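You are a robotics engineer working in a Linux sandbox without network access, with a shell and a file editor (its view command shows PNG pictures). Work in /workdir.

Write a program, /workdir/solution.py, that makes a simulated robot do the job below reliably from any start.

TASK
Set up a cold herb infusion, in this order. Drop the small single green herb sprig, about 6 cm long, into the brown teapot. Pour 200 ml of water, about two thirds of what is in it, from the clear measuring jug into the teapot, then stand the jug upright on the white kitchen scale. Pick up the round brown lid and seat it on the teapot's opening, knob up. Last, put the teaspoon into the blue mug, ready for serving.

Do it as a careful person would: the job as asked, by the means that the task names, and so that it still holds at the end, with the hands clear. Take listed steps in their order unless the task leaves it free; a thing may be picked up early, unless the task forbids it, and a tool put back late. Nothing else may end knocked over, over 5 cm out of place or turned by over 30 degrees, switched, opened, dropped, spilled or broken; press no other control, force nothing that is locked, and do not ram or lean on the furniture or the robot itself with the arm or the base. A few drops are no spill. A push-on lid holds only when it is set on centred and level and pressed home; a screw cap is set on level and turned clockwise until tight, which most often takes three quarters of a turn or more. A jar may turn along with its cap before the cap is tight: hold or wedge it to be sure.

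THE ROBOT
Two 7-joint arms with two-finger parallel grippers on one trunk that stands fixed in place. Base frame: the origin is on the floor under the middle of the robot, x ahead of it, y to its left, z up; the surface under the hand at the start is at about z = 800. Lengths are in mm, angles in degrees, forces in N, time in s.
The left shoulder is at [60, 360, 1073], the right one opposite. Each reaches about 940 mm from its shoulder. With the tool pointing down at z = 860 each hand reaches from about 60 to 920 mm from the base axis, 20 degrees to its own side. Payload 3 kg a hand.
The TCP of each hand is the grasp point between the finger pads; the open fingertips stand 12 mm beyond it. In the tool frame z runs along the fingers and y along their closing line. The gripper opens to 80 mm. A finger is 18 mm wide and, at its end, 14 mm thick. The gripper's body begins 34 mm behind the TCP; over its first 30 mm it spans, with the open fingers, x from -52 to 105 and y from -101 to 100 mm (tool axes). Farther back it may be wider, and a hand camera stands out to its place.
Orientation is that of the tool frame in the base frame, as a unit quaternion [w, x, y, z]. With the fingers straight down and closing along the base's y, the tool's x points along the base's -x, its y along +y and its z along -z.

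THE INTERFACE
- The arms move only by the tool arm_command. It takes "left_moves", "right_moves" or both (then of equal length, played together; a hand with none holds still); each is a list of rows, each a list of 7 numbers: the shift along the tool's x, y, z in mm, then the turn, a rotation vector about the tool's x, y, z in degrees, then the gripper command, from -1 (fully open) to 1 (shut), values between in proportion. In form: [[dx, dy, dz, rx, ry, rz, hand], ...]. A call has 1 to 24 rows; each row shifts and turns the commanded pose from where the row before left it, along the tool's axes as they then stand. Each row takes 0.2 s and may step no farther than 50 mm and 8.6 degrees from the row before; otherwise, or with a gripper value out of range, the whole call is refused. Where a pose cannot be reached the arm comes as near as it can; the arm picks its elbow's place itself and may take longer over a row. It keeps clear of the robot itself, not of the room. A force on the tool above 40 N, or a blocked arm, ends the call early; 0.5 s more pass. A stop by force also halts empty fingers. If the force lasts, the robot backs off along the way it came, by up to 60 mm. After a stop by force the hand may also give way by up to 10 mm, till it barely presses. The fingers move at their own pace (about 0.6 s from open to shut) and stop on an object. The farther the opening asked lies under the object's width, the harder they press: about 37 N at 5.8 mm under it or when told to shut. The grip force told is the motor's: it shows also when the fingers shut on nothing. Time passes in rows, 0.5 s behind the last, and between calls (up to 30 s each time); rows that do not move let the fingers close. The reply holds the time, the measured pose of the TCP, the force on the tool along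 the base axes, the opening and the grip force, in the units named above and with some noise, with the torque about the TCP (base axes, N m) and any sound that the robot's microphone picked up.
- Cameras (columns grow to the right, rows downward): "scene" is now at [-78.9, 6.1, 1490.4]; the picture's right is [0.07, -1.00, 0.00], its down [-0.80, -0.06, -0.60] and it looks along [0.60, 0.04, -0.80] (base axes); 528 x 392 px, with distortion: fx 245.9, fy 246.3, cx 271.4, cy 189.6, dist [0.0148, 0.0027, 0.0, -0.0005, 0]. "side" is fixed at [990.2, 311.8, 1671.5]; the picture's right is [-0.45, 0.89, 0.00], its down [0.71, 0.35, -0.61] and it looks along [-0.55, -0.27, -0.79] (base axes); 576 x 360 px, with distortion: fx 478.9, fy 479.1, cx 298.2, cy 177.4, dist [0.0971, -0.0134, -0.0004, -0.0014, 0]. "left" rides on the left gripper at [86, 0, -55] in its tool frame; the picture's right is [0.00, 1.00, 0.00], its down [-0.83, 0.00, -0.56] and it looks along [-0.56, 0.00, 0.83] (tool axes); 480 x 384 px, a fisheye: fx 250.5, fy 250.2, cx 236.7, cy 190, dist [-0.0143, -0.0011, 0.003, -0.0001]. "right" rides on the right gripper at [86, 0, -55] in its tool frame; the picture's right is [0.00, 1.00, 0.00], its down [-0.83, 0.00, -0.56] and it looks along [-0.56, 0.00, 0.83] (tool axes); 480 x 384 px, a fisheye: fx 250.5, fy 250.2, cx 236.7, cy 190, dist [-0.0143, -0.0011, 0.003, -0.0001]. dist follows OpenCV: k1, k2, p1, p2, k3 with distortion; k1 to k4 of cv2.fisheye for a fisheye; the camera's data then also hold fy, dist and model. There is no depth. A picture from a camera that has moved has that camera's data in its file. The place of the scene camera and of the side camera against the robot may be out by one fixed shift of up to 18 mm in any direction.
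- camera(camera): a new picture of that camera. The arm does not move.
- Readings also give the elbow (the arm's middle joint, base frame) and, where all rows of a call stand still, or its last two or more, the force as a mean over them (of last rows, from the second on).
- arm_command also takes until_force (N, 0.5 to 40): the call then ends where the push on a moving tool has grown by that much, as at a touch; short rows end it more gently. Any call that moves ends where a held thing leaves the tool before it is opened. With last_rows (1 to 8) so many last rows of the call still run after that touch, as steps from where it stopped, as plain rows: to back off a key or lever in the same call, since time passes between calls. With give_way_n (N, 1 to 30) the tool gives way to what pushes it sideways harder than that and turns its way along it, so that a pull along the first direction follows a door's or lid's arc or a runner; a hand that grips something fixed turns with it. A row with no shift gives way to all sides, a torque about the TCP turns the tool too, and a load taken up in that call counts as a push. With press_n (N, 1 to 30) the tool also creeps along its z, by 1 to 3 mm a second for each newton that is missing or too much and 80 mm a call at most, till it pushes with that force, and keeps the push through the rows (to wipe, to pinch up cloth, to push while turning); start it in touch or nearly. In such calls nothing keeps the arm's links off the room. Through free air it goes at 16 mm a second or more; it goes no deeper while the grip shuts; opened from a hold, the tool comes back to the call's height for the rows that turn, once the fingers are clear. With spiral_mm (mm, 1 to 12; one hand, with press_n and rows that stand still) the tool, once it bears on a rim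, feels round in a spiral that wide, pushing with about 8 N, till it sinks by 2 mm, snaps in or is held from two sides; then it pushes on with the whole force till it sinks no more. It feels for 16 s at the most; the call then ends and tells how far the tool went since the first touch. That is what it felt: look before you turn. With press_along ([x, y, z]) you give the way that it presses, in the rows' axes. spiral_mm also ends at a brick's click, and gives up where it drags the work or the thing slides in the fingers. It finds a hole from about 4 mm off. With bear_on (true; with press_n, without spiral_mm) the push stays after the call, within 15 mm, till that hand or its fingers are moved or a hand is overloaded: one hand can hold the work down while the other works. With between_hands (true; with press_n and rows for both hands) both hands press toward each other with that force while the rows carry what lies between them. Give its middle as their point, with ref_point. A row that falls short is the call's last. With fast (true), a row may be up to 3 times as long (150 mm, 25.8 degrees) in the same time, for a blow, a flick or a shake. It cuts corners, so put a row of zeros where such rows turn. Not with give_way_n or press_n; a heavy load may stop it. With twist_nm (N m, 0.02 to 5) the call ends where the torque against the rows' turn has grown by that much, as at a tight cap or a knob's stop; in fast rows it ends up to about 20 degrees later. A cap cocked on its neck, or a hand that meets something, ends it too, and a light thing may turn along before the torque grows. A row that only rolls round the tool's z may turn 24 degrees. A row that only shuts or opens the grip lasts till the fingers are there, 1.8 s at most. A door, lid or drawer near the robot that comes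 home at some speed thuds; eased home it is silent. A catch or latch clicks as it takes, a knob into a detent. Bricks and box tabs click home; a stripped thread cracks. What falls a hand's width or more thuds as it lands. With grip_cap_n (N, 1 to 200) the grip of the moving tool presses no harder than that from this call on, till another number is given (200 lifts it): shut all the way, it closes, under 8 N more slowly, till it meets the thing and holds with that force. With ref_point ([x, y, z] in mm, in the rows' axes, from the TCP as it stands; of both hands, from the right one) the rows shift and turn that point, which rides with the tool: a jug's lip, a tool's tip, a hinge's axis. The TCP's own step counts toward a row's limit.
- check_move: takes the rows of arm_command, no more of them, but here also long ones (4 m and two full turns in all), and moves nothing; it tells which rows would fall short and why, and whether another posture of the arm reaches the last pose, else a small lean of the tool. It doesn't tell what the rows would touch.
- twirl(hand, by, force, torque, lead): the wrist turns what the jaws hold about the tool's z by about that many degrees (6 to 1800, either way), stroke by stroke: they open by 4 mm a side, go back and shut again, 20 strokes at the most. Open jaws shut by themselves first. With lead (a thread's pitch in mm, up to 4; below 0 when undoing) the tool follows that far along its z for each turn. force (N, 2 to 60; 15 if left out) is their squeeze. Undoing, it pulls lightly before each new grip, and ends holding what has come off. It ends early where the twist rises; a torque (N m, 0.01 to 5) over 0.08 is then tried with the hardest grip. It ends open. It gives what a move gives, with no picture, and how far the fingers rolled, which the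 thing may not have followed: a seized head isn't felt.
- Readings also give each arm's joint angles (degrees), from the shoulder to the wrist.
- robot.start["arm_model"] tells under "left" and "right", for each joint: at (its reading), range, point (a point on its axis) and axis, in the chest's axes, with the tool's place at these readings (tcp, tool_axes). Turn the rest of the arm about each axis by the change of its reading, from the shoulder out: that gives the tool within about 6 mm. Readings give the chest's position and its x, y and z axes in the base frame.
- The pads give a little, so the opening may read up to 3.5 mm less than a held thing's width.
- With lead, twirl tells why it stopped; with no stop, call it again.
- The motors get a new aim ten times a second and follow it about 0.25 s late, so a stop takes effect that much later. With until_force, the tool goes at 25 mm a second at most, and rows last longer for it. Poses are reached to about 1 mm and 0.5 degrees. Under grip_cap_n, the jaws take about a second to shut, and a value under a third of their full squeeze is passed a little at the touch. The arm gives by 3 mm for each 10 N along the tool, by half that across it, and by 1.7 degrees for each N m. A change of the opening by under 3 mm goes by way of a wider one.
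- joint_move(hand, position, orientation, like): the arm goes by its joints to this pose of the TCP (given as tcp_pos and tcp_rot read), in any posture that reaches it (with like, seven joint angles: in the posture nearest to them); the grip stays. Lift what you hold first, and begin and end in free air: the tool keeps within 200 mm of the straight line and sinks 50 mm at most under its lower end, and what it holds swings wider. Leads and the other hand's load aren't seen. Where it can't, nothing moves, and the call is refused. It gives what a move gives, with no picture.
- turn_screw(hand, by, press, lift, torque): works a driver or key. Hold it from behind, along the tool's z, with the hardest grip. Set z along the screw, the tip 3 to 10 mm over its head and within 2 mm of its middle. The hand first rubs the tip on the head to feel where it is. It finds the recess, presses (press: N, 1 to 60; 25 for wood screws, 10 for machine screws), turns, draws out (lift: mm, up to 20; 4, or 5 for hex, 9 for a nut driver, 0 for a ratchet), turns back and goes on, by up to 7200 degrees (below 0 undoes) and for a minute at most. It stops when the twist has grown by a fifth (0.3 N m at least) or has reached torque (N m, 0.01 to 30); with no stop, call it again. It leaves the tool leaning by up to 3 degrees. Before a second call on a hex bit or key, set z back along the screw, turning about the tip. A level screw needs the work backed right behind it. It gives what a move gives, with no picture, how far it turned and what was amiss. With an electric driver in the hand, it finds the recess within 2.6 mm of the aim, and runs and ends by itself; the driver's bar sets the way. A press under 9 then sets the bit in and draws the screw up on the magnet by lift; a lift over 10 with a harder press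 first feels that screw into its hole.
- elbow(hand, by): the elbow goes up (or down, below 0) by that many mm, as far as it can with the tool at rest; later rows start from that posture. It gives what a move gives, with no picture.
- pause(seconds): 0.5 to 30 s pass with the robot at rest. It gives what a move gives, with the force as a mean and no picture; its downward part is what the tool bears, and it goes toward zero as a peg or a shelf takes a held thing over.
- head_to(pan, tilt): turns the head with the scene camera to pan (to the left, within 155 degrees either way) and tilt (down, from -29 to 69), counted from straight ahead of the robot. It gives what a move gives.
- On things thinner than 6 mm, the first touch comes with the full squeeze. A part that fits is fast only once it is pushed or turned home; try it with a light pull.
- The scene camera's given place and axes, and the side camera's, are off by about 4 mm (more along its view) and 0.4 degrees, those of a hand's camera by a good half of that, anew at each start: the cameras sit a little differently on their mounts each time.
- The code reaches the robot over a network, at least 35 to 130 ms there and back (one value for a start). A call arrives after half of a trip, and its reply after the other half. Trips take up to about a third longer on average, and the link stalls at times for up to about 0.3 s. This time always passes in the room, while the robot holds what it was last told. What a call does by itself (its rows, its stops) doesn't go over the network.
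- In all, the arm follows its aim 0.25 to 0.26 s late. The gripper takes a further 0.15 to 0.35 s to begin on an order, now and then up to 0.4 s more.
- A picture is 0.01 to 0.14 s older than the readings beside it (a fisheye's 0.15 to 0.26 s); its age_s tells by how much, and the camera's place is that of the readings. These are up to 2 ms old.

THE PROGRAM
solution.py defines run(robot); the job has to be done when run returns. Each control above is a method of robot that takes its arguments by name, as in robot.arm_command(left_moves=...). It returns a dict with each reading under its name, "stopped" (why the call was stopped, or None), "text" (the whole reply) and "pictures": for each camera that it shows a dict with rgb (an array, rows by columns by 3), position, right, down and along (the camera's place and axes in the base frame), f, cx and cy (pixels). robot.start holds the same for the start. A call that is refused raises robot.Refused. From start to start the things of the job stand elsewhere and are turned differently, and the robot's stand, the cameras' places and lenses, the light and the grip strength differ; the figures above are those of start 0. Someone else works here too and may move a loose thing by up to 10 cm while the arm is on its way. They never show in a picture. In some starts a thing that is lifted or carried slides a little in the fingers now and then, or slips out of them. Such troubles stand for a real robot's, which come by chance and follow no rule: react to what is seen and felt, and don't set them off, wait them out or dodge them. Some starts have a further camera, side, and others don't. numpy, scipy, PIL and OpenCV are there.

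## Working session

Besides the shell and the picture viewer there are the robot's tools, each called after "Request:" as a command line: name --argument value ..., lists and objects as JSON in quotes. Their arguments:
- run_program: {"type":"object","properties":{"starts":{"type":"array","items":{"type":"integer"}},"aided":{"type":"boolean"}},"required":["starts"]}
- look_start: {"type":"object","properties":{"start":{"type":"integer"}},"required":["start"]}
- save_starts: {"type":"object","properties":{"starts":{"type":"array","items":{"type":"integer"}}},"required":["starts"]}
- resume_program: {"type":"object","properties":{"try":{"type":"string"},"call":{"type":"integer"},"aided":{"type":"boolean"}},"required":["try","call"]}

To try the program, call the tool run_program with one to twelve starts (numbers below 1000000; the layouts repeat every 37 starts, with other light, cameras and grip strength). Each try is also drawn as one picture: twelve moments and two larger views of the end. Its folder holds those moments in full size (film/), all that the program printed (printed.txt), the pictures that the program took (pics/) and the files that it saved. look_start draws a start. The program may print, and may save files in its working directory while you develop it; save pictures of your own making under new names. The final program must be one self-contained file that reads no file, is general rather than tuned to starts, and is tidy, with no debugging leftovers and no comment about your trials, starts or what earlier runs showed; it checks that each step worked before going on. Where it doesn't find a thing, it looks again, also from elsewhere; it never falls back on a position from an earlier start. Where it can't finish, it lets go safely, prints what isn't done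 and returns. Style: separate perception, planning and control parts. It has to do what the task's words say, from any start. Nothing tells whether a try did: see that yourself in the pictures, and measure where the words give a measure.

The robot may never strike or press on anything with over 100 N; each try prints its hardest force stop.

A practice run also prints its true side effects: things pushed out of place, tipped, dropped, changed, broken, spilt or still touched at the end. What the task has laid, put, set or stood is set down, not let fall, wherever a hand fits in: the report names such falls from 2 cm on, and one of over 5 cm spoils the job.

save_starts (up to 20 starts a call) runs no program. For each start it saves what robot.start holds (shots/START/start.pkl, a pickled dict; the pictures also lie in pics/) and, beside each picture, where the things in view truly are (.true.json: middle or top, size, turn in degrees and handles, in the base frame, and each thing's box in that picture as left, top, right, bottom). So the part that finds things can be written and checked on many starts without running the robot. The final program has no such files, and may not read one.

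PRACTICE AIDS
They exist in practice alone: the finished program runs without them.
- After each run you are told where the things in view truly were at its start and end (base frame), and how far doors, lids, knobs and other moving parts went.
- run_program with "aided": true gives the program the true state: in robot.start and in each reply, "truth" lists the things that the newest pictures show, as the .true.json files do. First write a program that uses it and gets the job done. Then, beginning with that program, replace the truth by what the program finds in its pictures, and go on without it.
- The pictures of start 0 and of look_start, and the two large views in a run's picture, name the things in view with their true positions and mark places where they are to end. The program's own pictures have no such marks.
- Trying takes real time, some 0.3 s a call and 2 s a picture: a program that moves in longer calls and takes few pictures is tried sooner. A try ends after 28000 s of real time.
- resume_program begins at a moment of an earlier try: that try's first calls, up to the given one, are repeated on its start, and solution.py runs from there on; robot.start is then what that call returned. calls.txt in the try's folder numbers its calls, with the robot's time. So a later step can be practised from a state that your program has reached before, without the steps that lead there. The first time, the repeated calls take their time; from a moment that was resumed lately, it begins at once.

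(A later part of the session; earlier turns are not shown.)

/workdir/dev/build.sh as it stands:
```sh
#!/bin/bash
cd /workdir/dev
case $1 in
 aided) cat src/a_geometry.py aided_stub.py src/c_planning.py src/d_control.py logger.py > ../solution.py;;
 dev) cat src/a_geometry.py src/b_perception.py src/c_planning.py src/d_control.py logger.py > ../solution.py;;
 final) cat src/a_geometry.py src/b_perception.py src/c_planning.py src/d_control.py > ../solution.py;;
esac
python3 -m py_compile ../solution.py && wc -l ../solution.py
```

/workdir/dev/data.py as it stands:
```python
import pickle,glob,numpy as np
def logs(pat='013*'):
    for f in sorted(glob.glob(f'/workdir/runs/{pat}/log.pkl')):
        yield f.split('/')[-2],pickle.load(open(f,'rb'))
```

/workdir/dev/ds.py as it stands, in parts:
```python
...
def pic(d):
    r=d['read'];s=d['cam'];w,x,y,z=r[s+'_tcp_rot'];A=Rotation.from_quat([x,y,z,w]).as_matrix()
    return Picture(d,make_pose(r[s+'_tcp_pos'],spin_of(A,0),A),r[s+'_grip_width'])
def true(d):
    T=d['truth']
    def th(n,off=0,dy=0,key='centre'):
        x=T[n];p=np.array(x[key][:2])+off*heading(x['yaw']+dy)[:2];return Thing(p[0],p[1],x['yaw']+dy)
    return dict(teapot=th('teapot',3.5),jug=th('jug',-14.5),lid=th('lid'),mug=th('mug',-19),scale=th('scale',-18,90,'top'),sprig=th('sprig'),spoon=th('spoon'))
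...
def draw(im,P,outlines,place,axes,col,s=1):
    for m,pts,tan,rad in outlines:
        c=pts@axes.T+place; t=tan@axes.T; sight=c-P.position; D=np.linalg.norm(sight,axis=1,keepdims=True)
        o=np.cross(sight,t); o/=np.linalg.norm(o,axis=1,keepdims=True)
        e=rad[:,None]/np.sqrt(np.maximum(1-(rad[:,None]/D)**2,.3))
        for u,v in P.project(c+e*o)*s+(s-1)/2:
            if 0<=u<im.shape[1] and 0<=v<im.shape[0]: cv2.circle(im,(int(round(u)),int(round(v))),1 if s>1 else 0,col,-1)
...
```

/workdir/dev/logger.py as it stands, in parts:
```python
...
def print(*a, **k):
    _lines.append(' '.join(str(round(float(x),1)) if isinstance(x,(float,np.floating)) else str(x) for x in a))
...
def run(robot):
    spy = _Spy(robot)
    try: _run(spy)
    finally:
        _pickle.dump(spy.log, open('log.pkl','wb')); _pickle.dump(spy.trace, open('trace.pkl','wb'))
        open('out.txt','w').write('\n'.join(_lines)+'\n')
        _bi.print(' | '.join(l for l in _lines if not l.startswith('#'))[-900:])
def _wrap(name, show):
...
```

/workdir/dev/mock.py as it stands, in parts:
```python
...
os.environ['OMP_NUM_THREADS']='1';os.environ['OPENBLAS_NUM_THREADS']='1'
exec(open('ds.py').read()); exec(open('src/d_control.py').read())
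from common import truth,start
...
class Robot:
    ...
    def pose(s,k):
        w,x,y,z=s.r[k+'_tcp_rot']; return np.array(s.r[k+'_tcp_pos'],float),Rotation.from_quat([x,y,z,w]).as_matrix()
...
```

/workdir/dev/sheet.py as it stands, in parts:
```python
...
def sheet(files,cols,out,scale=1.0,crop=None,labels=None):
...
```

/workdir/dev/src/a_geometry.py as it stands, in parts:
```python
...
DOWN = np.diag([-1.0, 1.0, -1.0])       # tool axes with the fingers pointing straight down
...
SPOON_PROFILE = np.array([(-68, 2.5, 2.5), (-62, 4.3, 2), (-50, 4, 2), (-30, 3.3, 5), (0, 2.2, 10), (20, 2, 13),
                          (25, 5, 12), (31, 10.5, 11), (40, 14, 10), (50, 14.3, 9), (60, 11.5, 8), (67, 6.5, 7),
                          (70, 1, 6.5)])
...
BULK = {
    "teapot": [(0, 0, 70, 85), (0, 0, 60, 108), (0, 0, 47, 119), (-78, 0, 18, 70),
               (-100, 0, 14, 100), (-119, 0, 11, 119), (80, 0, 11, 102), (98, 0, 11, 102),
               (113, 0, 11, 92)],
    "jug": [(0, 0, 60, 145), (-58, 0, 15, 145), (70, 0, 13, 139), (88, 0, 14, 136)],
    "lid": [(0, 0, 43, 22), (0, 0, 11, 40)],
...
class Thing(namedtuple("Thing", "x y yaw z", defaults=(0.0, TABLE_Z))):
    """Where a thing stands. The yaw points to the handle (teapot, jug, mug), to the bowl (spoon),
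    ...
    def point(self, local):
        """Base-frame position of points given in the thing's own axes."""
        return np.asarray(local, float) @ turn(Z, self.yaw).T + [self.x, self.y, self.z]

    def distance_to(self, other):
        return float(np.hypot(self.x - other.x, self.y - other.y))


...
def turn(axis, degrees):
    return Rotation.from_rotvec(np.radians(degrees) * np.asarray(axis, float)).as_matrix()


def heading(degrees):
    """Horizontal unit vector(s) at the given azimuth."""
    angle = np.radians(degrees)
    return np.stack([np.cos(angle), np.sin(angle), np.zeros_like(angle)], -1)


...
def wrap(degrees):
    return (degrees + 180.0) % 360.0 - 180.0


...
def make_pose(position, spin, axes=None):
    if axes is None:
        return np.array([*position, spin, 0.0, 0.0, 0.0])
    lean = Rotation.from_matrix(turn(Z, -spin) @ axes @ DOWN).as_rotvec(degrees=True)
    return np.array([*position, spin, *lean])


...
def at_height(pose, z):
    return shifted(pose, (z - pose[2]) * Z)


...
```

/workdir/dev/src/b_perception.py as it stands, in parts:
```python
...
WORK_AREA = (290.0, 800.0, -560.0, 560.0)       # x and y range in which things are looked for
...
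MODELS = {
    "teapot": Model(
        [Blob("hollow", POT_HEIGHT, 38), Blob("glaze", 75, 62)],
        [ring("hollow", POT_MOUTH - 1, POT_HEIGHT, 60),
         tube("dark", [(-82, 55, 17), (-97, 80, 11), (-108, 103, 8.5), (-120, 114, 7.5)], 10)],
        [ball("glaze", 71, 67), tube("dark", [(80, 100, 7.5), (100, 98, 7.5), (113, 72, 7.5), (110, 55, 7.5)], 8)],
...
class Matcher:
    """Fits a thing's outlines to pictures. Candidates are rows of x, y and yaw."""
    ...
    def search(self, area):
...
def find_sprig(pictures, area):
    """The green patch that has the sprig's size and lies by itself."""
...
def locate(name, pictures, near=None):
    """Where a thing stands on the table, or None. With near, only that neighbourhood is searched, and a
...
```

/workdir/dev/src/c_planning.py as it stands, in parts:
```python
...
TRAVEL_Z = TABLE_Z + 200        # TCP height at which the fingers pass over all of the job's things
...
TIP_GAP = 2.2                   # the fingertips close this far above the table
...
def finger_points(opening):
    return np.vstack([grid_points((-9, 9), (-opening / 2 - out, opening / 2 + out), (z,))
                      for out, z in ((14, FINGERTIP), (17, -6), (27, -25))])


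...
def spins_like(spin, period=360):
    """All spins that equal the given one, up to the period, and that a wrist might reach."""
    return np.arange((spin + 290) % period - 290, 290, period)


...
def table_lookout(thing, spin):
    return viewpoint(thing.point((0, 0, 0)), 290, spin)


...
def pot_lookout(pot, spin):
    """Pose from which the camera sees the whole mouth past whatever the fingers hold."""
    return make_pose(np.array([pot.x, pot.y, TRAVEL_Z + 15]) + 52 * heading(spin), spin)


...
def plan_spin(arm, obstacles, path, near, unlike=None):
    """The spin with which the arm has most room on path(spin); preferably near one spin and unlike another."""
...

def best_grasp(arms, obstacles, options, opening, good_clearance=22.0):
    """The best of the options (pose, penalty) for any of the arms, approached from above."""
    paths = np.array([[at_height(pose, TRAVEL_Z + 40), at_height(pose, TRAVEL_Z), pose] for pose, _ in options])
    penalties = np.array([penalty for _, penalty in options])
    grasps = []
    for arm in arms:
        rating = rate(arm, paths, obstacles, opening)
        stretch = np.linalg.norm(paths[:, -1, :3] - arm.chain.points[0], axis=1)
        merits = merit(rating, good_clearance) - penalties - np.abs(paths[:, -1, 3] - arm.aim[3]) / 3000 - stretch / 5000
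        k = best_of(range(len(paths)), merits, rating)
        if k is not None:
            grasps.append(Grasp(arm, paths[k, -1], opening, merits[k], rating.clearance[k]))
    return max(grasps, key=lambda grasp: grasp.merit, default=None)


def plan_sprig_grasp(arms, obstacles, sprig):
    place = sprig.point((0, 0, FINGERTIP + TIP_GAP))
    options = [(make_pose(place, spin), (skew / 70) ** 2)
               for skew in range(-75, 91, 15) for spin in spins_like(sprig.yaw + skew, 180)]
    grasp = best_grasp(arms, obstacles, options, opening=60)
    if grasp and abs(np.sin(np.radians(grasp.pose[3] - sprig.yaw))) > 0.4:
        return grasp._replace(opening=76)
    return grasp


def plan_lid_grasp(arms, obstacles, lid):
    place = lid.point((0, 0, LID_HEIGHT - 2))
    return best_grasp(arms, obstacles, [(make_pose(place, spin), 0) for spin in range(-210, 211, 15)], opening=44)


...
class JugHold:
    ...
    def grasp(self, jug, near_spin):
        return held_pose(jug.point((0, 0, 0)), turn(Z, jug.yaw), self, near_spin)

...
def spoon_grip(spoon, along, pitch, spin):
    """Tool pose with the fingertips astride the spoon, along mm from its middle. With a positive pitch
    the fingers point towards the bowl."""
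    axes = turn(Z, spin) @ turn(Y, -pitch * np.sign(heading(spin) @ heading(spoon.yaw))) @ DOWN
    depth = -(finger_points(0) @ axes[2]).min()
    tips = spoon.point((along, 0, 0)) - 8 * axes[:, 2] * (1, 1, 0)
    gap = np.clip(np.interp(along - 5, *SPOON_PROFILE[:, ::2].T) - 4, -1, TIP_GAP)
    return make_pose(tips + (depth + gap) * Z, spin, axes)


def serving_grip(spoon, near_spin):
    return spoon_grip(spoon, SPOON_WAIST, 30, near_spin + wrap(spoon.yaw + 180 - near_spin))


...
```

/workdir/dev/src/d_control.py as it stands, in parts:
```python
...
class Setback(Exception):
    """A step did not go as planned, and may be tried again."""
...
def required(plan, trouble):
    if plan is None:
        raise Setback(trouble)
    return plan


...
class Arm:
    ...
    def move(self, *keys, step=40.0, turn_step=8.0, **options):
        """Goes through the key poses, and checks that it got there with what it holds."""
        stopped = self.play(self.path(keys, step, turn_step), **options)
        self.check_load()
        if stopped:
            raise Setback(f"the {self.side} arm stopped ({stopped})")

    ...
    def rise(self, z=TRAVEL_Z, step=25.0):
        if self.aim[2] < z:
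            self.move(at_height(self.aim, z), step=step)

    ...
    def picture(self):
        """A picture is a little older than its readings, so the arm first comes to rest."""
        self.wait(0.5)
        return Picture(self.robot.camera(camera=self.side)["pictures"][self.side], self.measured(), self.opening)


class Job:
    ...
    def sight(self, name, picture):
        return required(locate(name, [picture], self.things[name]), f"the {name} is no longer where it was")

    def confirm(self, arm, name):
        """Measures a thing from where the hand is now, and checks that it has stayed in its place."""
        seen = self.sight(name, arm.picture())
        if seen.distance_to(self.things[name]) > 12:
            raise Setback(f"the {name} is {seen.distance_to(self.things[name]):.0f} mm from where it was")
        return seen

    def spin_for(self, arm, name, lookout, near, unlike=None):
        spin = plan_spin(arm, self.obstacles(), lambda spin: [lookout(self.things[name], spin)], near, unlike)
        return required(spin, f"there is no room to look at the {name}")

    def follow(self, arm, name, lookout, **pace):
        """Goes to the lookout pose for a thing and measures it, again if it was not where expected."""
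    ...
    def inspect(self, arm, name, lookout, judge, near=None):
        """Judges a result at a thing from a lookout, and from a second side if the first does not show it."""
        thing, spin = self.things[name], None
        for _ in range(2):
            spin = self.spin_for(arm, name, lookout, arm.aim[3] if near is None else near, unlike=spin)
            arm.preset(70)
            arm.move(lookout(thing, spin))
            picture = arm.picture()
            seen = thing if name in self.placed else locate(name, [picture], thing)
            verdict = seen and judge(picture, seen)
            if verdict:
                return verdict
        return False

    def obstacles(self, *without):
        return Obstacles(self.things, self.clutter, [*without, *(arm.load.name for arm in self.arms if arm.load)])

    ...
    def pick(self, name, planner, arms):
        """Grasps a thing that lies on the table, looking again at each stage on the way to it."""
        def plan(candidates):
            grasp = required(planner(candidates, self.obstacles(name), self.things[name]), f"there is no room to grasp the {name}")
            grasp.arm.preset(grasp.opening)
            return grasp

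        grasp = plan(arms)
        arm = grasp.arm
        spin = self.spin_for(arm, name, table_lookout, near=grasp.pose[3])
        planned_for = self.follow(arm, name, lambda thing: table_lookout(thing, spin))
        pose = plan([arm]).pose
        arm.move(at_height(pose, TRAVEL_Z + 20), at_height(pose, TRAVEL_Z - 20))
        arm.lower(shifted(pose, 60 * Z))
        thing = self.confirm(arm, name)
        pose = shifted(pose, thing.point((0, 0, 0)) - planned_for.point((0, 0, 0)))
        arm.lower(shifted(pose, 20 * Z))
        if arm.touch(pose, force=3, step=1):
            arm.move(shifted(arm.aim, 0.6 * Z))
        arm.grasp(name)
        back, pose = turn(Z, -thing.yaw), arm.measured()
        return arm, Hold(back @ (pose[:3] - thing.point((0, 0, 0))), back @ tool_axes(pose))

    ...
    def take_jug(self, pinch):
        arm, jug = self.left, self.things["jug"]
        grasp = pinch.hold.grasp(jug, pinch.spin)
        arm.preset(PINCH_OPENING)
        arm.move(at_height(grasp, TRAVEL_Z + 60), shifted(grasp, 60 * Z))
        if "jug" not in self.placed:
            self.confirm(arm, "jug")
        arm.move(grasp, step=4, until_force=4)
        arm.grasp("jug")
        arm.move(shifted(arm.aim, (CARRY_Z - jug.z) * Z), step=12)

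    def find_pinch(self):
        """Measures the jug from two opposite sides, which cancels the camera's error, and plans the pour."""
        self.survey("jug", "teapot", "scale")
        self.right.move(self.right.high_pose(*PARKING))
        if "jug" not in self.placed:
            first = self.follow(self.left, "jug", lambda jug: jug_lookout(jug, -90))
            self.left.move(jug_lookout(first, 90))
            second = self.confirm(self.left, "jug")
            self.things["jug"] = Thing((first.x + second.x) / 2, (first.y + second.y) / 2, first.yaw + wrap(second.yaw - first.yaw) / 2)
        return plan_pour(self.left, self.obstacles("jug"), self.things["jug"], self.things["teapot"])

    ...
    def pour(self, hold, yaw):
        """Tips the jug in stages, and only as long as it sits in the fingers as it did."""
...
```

```bash
cd /workdir/dev; python3 - <<'E'
def rep(a,b):
    global s
    assert s.count(a)==1,(s.count(a),a); s=s.replace(a,b)
s=open('src/d_control.py').read()
rep('''        spin = self.spin_for(arm, name, table_lookout, near=grasp.pose[3])
''','''        spin = plan_spin(arm, self.obstacles(name), near=grasp.pose[3],
                         path=lambda spin: [table_lookout(self.things[name], spin), *from_above(grasp.pose)])
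        required(spin, f"there is no room to look at the {name}")
''')
rep('''        arm.move(at_height(pose, TRAVEL_Z + 20), at_height(pose, TRAVEL_Z - 20))
''','''        arm.move(*from_above(pose)[:-1])
''')
open('src/d_control.py','w').write(s)
s=open('src/c_planning.py').read()
rep('''def best_grasp(''','''def from_above(pose):
    return [at_height(pose, TRAVEL_Z + 30), at_height(pose, TRAVEL_Z - 20), pose]


def low_grip(spot, pitch, spin, gap=TIP_GAP):
    """Tool pose with the fingertips astride a spot of the table, leaning by pitch about their closing line."""
    axes = turn(Z, spin) @ turn(Y, pitch) @ DOWN
    depth = -(finger_points(0) @ axes[2]).min()
    return make_pose(spot - 8 * axes[:, 2] * (1, 1, 0) + (depth + gap) * Z, spin, axes)


def best_grasp(''')
rep("np.array([[at_height(pose, TRAVEL_Z + 40), at_height(pose, TRAVEL_Z), pose] for pose, _ in options])","np.array([from_above(pose) for pose, _ in options])")
a=s.index('def plan_sprig_grasp'); b=s.index('def plan_lid_grasp')
s=s[:a]+'''def plan_sprig_grasp(arms, obstacles, sprig):
    """Best square to the stem and upright; skewed or leaning where something tall stands close by."""
    grasps = []
    for skews, opening in (((-15, 0, 15), 54), ((-75, -60, -45, -30, 30, 45, 60, 75, 90), 76)):
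        options = [(low_grip(sprig.point((0, 0, 0)), pitch, spin), (skew / 75) ** 2 + (pitch / 60) ** 2)
                   for skew, pitch in product(skews, range(-45, 46, 15)) for spin in spins_like(sprig.yaw + skew, 180)]
        grasps.append(best_grasp(arms, obstacles, options, opening))
    return max(filter(None, grasps), key=lambda grasp: grasp.merit, default=None)


'''+s[b:]
a=s.index('    axes = turn(Z, spin) @ turn(Y, -pitch * np'); b=s.index('def serving_grip')
s=s[:a]+'''    gap = np.clip(np.interp(along - 5, *SPOON_PROFILE[:, ::2].T) - 4, -1, TIP_GAP)
    return low_grip(spoon.point((along, 0, 0)), -pitch * np.sign(heading(spin) @ heading(spoon.yaw)), spin, gap)


'''+s[b:]
open('src/c_planning.py','w').write(s)
E
python3 mock.py 1 5 7 12 15 21 25 26 28 33 36; MOVE=mug,teapot,lid python3 mock.py 2 | grep -E "None\|Set|LIMIT|Error|Stop"; ./build.sh dev
```

```text
 5/1 spri 14|pour 38|lid_ 22|serv None|shif 12|serv 59
 7/1 spri 1|pour 38|lid_ 48|serv 62
12/1 spri 9|pour 38|lid_ 54|serv 32
15/1 spri 9|pour 38|lid_ 25|serv None|shif 18|serv 36
21/1 spri 4|pour 38|lid_ 12|serv 16
25/1 spri 14|pour 35|lid_ 32|serv 7|shif 21|serv 54
26/1 spri 3|spri 2|pour 38|lid_ 22|serv 26
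28/1 spri None|Setback: there is no room to grasp the sprig.|pour 38|lid_ 12|serv 2|shif 12|serv 62
33/1 spri 47|pour 32|lid_ 21|serv 7|shif 17|serv 38
36/1 spri 11|pour 38|lid_ 7|serv None|shif 19|serv 57
 8/2 spri 18|pour None|shif 63|pour None|Setback: there is no way to pour from where the jug stands.|pour None|shif 104|pour None|Setback: there is no way to pour from where the jug stands.|pour None|shif 99|pour None|Setback: there is no way to pour from where the jug stands.|pour None|shif 87|pour None|Setback: there is no way to p
12/2 spri 0|pour 38|lid_ 36|serv 40|LIMIT -1 ['serve_spoon', 'take_spoon', 'rise', 'move', 'play']
1609 ../solution.py
```

Request:
run_program --starts '[3,29]' --aided true

```text
start 3: the program ran to its end; ended at 399 s after 225 calls; force stops 0; side effects: none; picture: runs/017_start3/film.png
truly, at the start (base frame, mm): marjoram sprig middle [468.0, 238.0, 806.0], turned -51.0 degrees; teapot middle [696.0, 0.0, 859.0], turned 0.0 degrees; measuring jug middle [663.0, 209.0, 872.0], turned -8.0 degrees; kitchen scale pan top [578.0, 400.0, 818.0], turned -90.0 degrees; teapot lid middle [495.0, -33.0, 820.0], turned -179.0 degrees; teaspoon middle [660.0, -194.0, 807.0], turned -115.0 degrees; mug middle [523.0, -233.0, 847.0], turned 119.0 degrees; kitchen scale tare button middle [474.0, 345.0, 819.0], slid to -0.0 (shut 0.0, open 2.0); kitchen scale middle [560.0, 400.0, 809.0], turned -90.0 degrees; bottle cap middle [758.0, 405.0, 913.0], turned 3.0 degrees; lemon sign middle [844.0, 260.0, 928.0], turned -84.0 degrees
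truly, at the end (base frame, mm): marjoram sprig middle [693.0, 34.0, 834.0], turned -7.0 degrees; teapot middle [696.0, 0.0, 859.0], turned 0.0 degrees; measuring jug middle [575.0, 387.0, 890.0], turned -107.0 degrees; kitchen scale pan top [578.0, 400.0, 818.0], turned -90.0 degrees; teapot lid middle [698.0, -1.0, 929.0], turned -179.0 degrees; teaspoon middle [537.0, -238.0, 866.0], turned -120.0 degrees; mug middle [523.0, -233.0, 847.0], turned 119.0 degrees; kitchen scale tare button middle [474.0, 345.0, 819.0], slid to -0.0 (shut 0.0, open 2.0); kitchen scale middle [560.0, 400.0, 809.0], turned -90.0 degrees; bottle cap middle [758.0, 405.0, 913.0], turned 3.0 degrees; flour scoop middle [610.0, -455.0, 821.0], turned 174.0 degrees; dropper cap middle [755.0, 447.0, 875.0], turned -117.0 degrees; dropper cap middle [783.0, 472.0, 875.0], turned -134.0 degrees; dropper cap middle [795.0, 430.0, 875.0], turned 73.0 degrees; bottle cap middle [803.0, 349.0, 913.0], turned 162.0 degrees; bottle cap middle [797.0, 391.0, 894.0], turned 108.0 degrees
truly, parts that move: kitchen scale tare button slides from 0 (shut) to 2 (open) mm: -0 at the start, -0 to -0 on the way, -0 at the end; rose jar clasp turns from 184 (shut) to 9 (open) degrees: 9 at the start, 9 to 9 on the way, 9 at the end; chamomile jar clasp turns from 184 (shut) to 9 (open) degrees: 9 at the start, 9 to 9 on the way, 9 at the end; rose jar lid turns from 0 (shut) to 221 (open) degrees: 221 at the start, 221 to 221 on the way, 221 at the end; bottle drawer slides from 0 (shut) to 310 (open) mm: 0 at the start, 0 to 0 on the way, 0 at the end; packing drawer slides from 0 (shut) to 310 (open) mm: 0 at the start, 0 to 0 on the way, 0 at the end
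  [46] heard: thud | The scale shows 259 g: about 201 ml have left the jug. | All four steps are done.

start 29: the program ran to its end; ended at 943 s after 496 calls; force stops 0; side effects: none; picture: runs/017_start29/film.png
truly, at the start (base frame, mm): marjoram sprig middle [355.0, 164.0, 806.0], turned -136.0 degrees; teapot middle [596.0, 50.0, 859.0], turned 0.0 degrees; measuring jug middle [587.0, 258.0, 872.0], turned 17.0 degrees; kitchen scale pan top [478.0, 450.0, 818.0], turned -90.0 degrees; teapot lid middle [384.0, 36.0, 820.0], turned -149.0 degrees; teaspoon middle [466.0, -163.0, 807.0], turned 46.0 degrees; mug middle [575.0, -293.0, 847.0], turned -12.0 degrees; lemon sign middle [744.0, 310.0, 928.0], turned -84.0 degrees; rose jar clasp middle [704.0, 212.0, 910.0], turned to 9.0 degrees (shut 184.0, open 9.0); rose sign middle [783.0, 223.0, 929.0], turned -90.0 degrees; bottle cap middle [703.0, 399.0, 913.0], turned 162.0 degrees; bottle cap middle [657.0, 455.0, 913.0], turned 3.0 degrees; bottle cap middle [697.0, 441.0, 894.0], turned 108.0 degrees; ramekin middle [710.0, -200.0, 823.0], turned -90.0 degrees; dropper cap middle [655.0, 497.0, 875.0], turned -117.0 degrees; dropper cap middle [745.0, 398.0, 875.0], turned 160.0 degrees
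truly, at the end (base frame, mm): marjoram sprig middle [603.0, 56.0, 814.0], turned -147.0 degrees; teapot middle [596.0, 50.0, 859.0], turned 0.0 degrees; measuring jug middle [451.0, 239.0, 872.0], turned -65.0 degrees; kitchen scale pan top [478.0, 450.0, 818.0], turned -90.0 degrees; teapot lid middle [384.0, 36.0, 820.0], turned -149.0 degrees; teaspoon middle [466.0, -163.0, 807.0], turned 46.0 degrees; mug middle [575.0, -293.0, 847.0], turned -12.0 degrees; bottle cap middle [657.0, 455.0, 913.0], turned 3.0 degrees; dropper cap middle [655.0, 497.0, 875.0], turned -117.0 degrees; bottle cap middle [703.0, 399.0, 913.0], turned 162.0 degrees; bottle cap middle [697.0, 441.0, 894.0], turned 108.0 degrees; lemon sign middle [744.0, 310.0, 928.0], turned -84.0 degrees; dropper cap middle [695.0, 480.0, 875.0], turned 73.0 degrees; dropper cap middle [683.0, 523.0, 875.0], turned -134.0 degrees; flour scoop middle [510.0, -405.0, 821.0], turned 174.0 degrees; oil bottle middle [657.0, 455.0, 863.0], turned 3.0 degrees
truly, parts that move: rose jar clasp turns from 184 (shut) to 9 (open) degrees: 9 at the start, 9 to 9 on the way, 9 at the end; kitchen scale tare button slides from 0 (shut) to 2 (open) mm: -0 at the start, -0 to -0 on the way, -0 at the end; chamomile jar clasp turns from 184 (shut) to 9 (open) degrees: 9 at the start, 9 to 9 on the way, 9 at the end; rose jar lid turns from 0 (shut) to 221 (open) degrees: 221 at the start, 221 to 221 on the way, 221 at the end; bottle drawer slides from 0 (shut) to 310 (open) mm: 0 at the start, 0 to 0 on the way, 0 at the end
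  [46] heard: thud | Setback: the teapot is 14 mm from where it was. | Setback: the teapot is 13 mm from where it was. | Setback: the teapot is 13 mm from where it was. | Setback: the grip on the jug has changed from 3.5 to 2.6 mm. | Setback: the teapot is 13 mm from where it was. | Setback: the grip on the jug has changed from 3.7 to 3.0 mm. | Setback: the teapot is 14 mm from where it was. | Setback: the teapot is 12 mm from where it was. | Stopping: 8 attempts did not do it. Not done: 200 ml of water into the teapot and the jug onto the scale; the lid onto the teapot; the teaspoon into the mug.
```

```bash
cd /workdir/dev; cat ../runs/017_start3/out.txt; cut -c1-100 ../runs/017_start29/out.txt | sed -n 4,32p; cat > g6.py <<'E'
exec(open('ds.py').read())
import sys
ims=[]
for run,L in logs(sys.argv[1]):
    for d in L:
        if d['tags'][1]=='confirm:teapot':
            P=pic(d); T=true(d)['teapot']; t=locate('teapot',[P],T); print(run,d['call'],t and np.round(np.array(t)-T,1))
            im=cv2.resize(d['rgb'],None,fx=1.3,fy=1.3); 
            for th,c in((T,(0,255,255)),(t,(255,0,255))):
                if th: draw(im,P,MODELS['teapot'].sharp,th.point((0,0,0)),turn(Z,th.yaw),c,1.3)
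            ims.append(im)
sheet(ims[:3] if len(sys.argv)<3 else [ims[int(i)] for i in sys.argv[2:]],3,'v.png')
E
python3 g6.py '017*' 0 3 -1
```

```text
# best_grasp left [465. 232. 814. -49.   0.   0.   0.] m1.82 c30
# best_grasp left [467. 231. 816. -19.  -0.  15.  -0.] m1.66 c21
# best_grasp left [465. 236. 814. -50.   0.   0.   0.] m1.83 c30
# best_grasp left [465. 238. 816. -80.  -0. -15.   0.] m1.57 c19
# touch pick False 0.0
# grasp sprig 26.9 35.3
  [46] heard: thud
# plan_pour az-28 spin55 c20 dir70
# grasp jug 3.7 35.4
# touch stand_jug True 7.2
The scale shows 259 g: about 201 ml have left the jug.
# best_grasp right [494. -37. 838.   0.   0.   0.   0.] m1.88 c24
# best_grasp right [494. -35. 838.   0.   0.   0.   0.] m1.88 c24
# touch pick False 0.0
# grasp lid 19.1 35.2
# measure_hold lid d[-2.6 -0.8  4.3] sw0 f0.74
# touch seat_lid True 7.8
# best_grasp right [ 668. -175.  817.   66.   -0.   30.   -0.] m1.77 c15
# best_grasp right [ 668. -175.  817.   66.   -0.   30.   -0.] m1.77 c15
# best_grasp right [ 671. -175.  817.   65.    0.   30.    0.] m1.82 c16
# touch pick False 0.0
# grasp spoon 6.3 35.2
# measure_hold spoon d[-0.6 -0.4  0. ] sw-0 f0.78
# touch serve_spoon False 0.0
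All four steps are done.
# best_grasp right [352. 162. 814.  75.   0.   0.   0.] m1.70 c44
# touch pick False 0.0
# grasp sprig 27.3 22.8
  [46] heard: thud
# plan_pour az28 spin-45 c9 dir-118
# plan_shifting_pinch az120 spin47 c88
# grasp jug 3.0 23.4
# plan_rest [448. 297. 914.  -0.  -4.  -0.  -0.]
# touch set_down False 0.0
# plan_pour az28 spin85 c38 dir74
# grasp jug 3.3 22.9
Setback: the teapot is 14 mm from where it was.
# touch set_down False 0.0
# plan_pour az28 spin79 c38 dir74
# grasp jug 4.0 23.3
Setback: the teapot is 13 mm from where it was.
# touch set_down True 3.0
# plan_pour az28 spin74 c38 dir74
# grasp jug 4.1 22.9
Setback: the teapot is 13 mm from where it was.
# touch set_down True 1.1
# plan_pour az28 spin71 c38 dir74
# grasp jug 3.5 23.3
Setback: the grip on the jug has changed from 3.5 to 2.6 mm.
# touch set_down True 23.7
# plan_pour az28 spin65 c38 dir74
# grasp jug 4.1 22.7
Setback: the teapot is 13 mm from where it was.
# touch set_down True 1.6
017_start29 141 [ -0.9 -10.2  -1.7   0. ]
017_start29 191 [ -0.8 -10.1  -1.7   0. ]
017_start29 241 [-1.5 -9.2 -1.8  0. ]
017_start29 337 [-1.1 -9.5 -1.6  0. ]
017_start29 387 [-1.2 -9.5 -1.5  0. ]
017_start29 438 [ -1.6 -10.9  -2.3   0. ]
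017_start29 488 [ 1.4 -9.1  0.5  0. ]
017_start3 95 [-7.4 -2.4 -0.8  0. ]
```

View /workdir/dev/v.png

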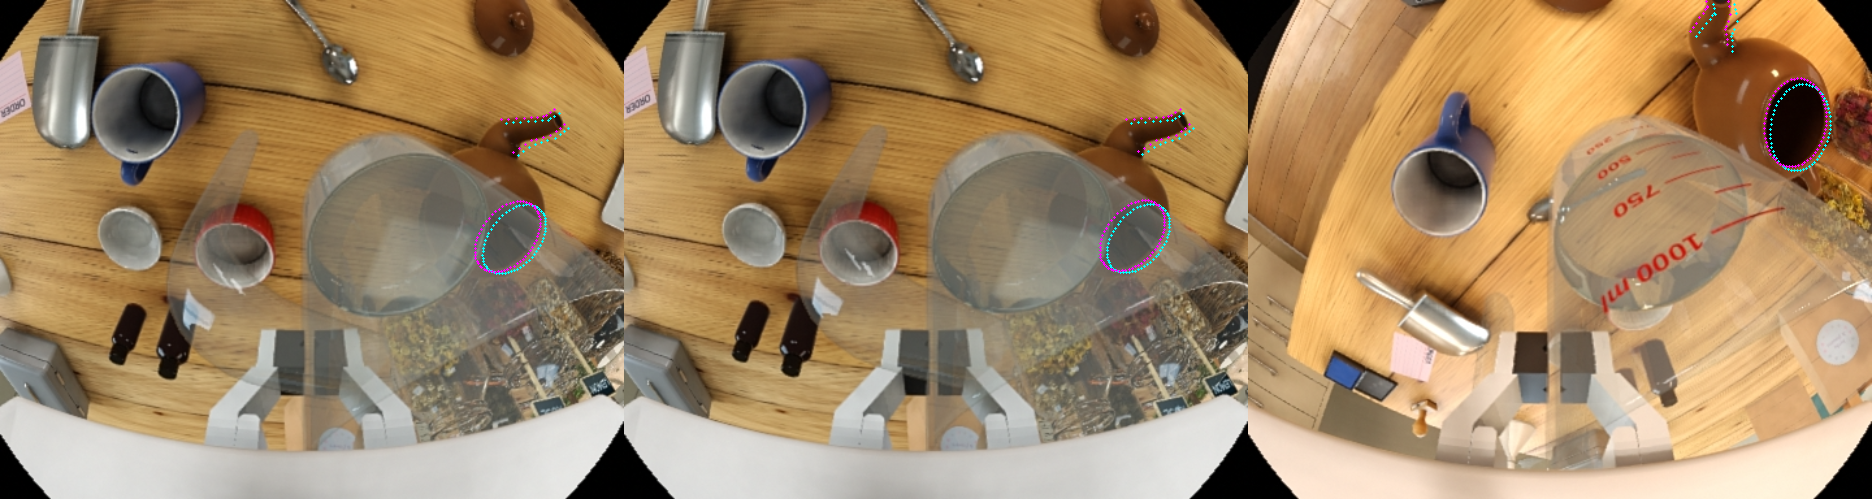

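```bash
cd /workdir/dev; python3 - <<'E'
def rep(a,b):
    global s
    assert s.count(a)==1,(s.count(a),a); s=s.replace(a,b)
s=open('src/d_control.py').read()
rep('''        seen = self.sight(name, arm.picture())
        if seen.distance_to(self.things[name]) > 12:
            raise Setback(f"the {name} is {seen.distance_to(self.things[name]):.0f} mm from where it was")
''','''        picture = arm.picture()
        seen = self.sight(name, picture)
        moved, slant = seen.distance_to(self.things[name]), seen.distance_to(Thing(*picture.position[:2]))
        if moved > 10 + 0.05 * slant:       # a slanting view is less exact
            raise Setback(f"the {name} is {moved:.0f} mm from where it was")
''')
rep('''        if "jug" not in self.placed:
            first =''','''        spin = self.spin_for(self.left, "teapot", pot_lookout, near=0)
        self.follow(self.left, "teapot", lambda pot: pot_lookout(pot, spin))
        self.left.rise(TRAVEL_Z + 80)
        if "jug" not in self.placed:
            first =''')
rep('''"""Measures the jug from two opposite sides, which cancels the camera's error, and plans the pour."""''','''"""Measures the teapot and the jug closely and plans the pour. Looking at the jug from two opposite
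        sides cancels the camera's error, which leaves room for the fingers beside the handle."""''')
open('src/d_control.py','w').write(s)
E
cat > f3.py <<'E'
exec(open('ds.py').read())
import sys,collections
E=collections.defaultdict(list)
for run,L in logs(sys.argv[1]):
    S=[d for d in L if d['tags'][1]=='survey']; out=[]
    for k in range(0,len(S)-7,8):
        if len(sys.argv)>2 and k>0: break
        Ps=[pic(d) for d in S[k:k+8:2]]; T=true(S[k+7]); tr=S[k+7]['truth']
        for n in BULK:
            if tr[n].get('centre',[0,0,0])[2]>{'jug':880,'lid':840,'spoon':830,'sprig':809}.get(n,999) or n=='teapot' and tr['lid']['centre'][2]>900 or n=='scale' and tr['jug']['centre'][2]>880: continue
            th,fit=Matcher(n,Ps).search(WORK_AREA) if n!='sprig' else (find_sprig(Ps,WORK_AREA),1)
            if th is None: out.append('%d %s NONE'%(k//8,n)); continue
            dy=wrap(th.yaw-T[n].yaw) if n!='sprig' else wrap(2*(th.yaw-T[n].yaw))/2
            e=[th.x-T[n].x,th.y-T[n].y,dy*(n!='lid'),fit]
            if np.hypot(*e[:2])>8 or abs(e[2])>(15 if n=='sprig' else 6): out.append('%d %s %.0f,%.0f,%.0f f%.2f'%(k//8,n,*e[:4]))
            else: E[n].append(e)
    if out: print(run[9:],' | '.join(out))
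np.set_printoptions(suppress=True)
for n,e in E.items(): print(n,len(e),np.median(e,0).round(1),np.std(e,0).round(1),'minfit',np.min(e,0)[3].round(2))
E
python3 f3.py '017_start3'; sed -i "s/_bi.print(' | '.join(l for l in _lines if not l.startswith('#'))\[-900:\])/_bi.print(' | '.join(l for l in _lines if not l.startswith(('#','  [')))[-600:])/" logger.py; ./build.sh dev
```

```text
3 1 mug 247,-98,-124 f0.23
teapot 3 [-3.6 -3.3 -0.7  0.8] [0.  0.1 0.1 0. ] minfit 0.83
jug 2 [-4.6 -3.  -0.3  0.7] [0.1 0.1 0.1 0. ] minfit 0.65
lid 3 [-0.8 -4.3  0.   1. ] [0.1 0.2 0.  0. ] minfit 0.95
mug 3 [-1.  -3.1 -0.5  0.4] [0.1 0.1 0.2 0. ] minfit 0.36
scale 2 [-4.1 -3.9  0.2  0.9] [0. 0. 0. 0.] minfit 0.92
sprig 1 [-2.7 -6.5  1.8  1. ] [0. 0. 0. 0.] minfit 1.0
spoon 4 [-0.6 -1.3  1.   0.9] [0.1 0.4 0.  0. ] minfit 0.89
1615 ../solution.py
```

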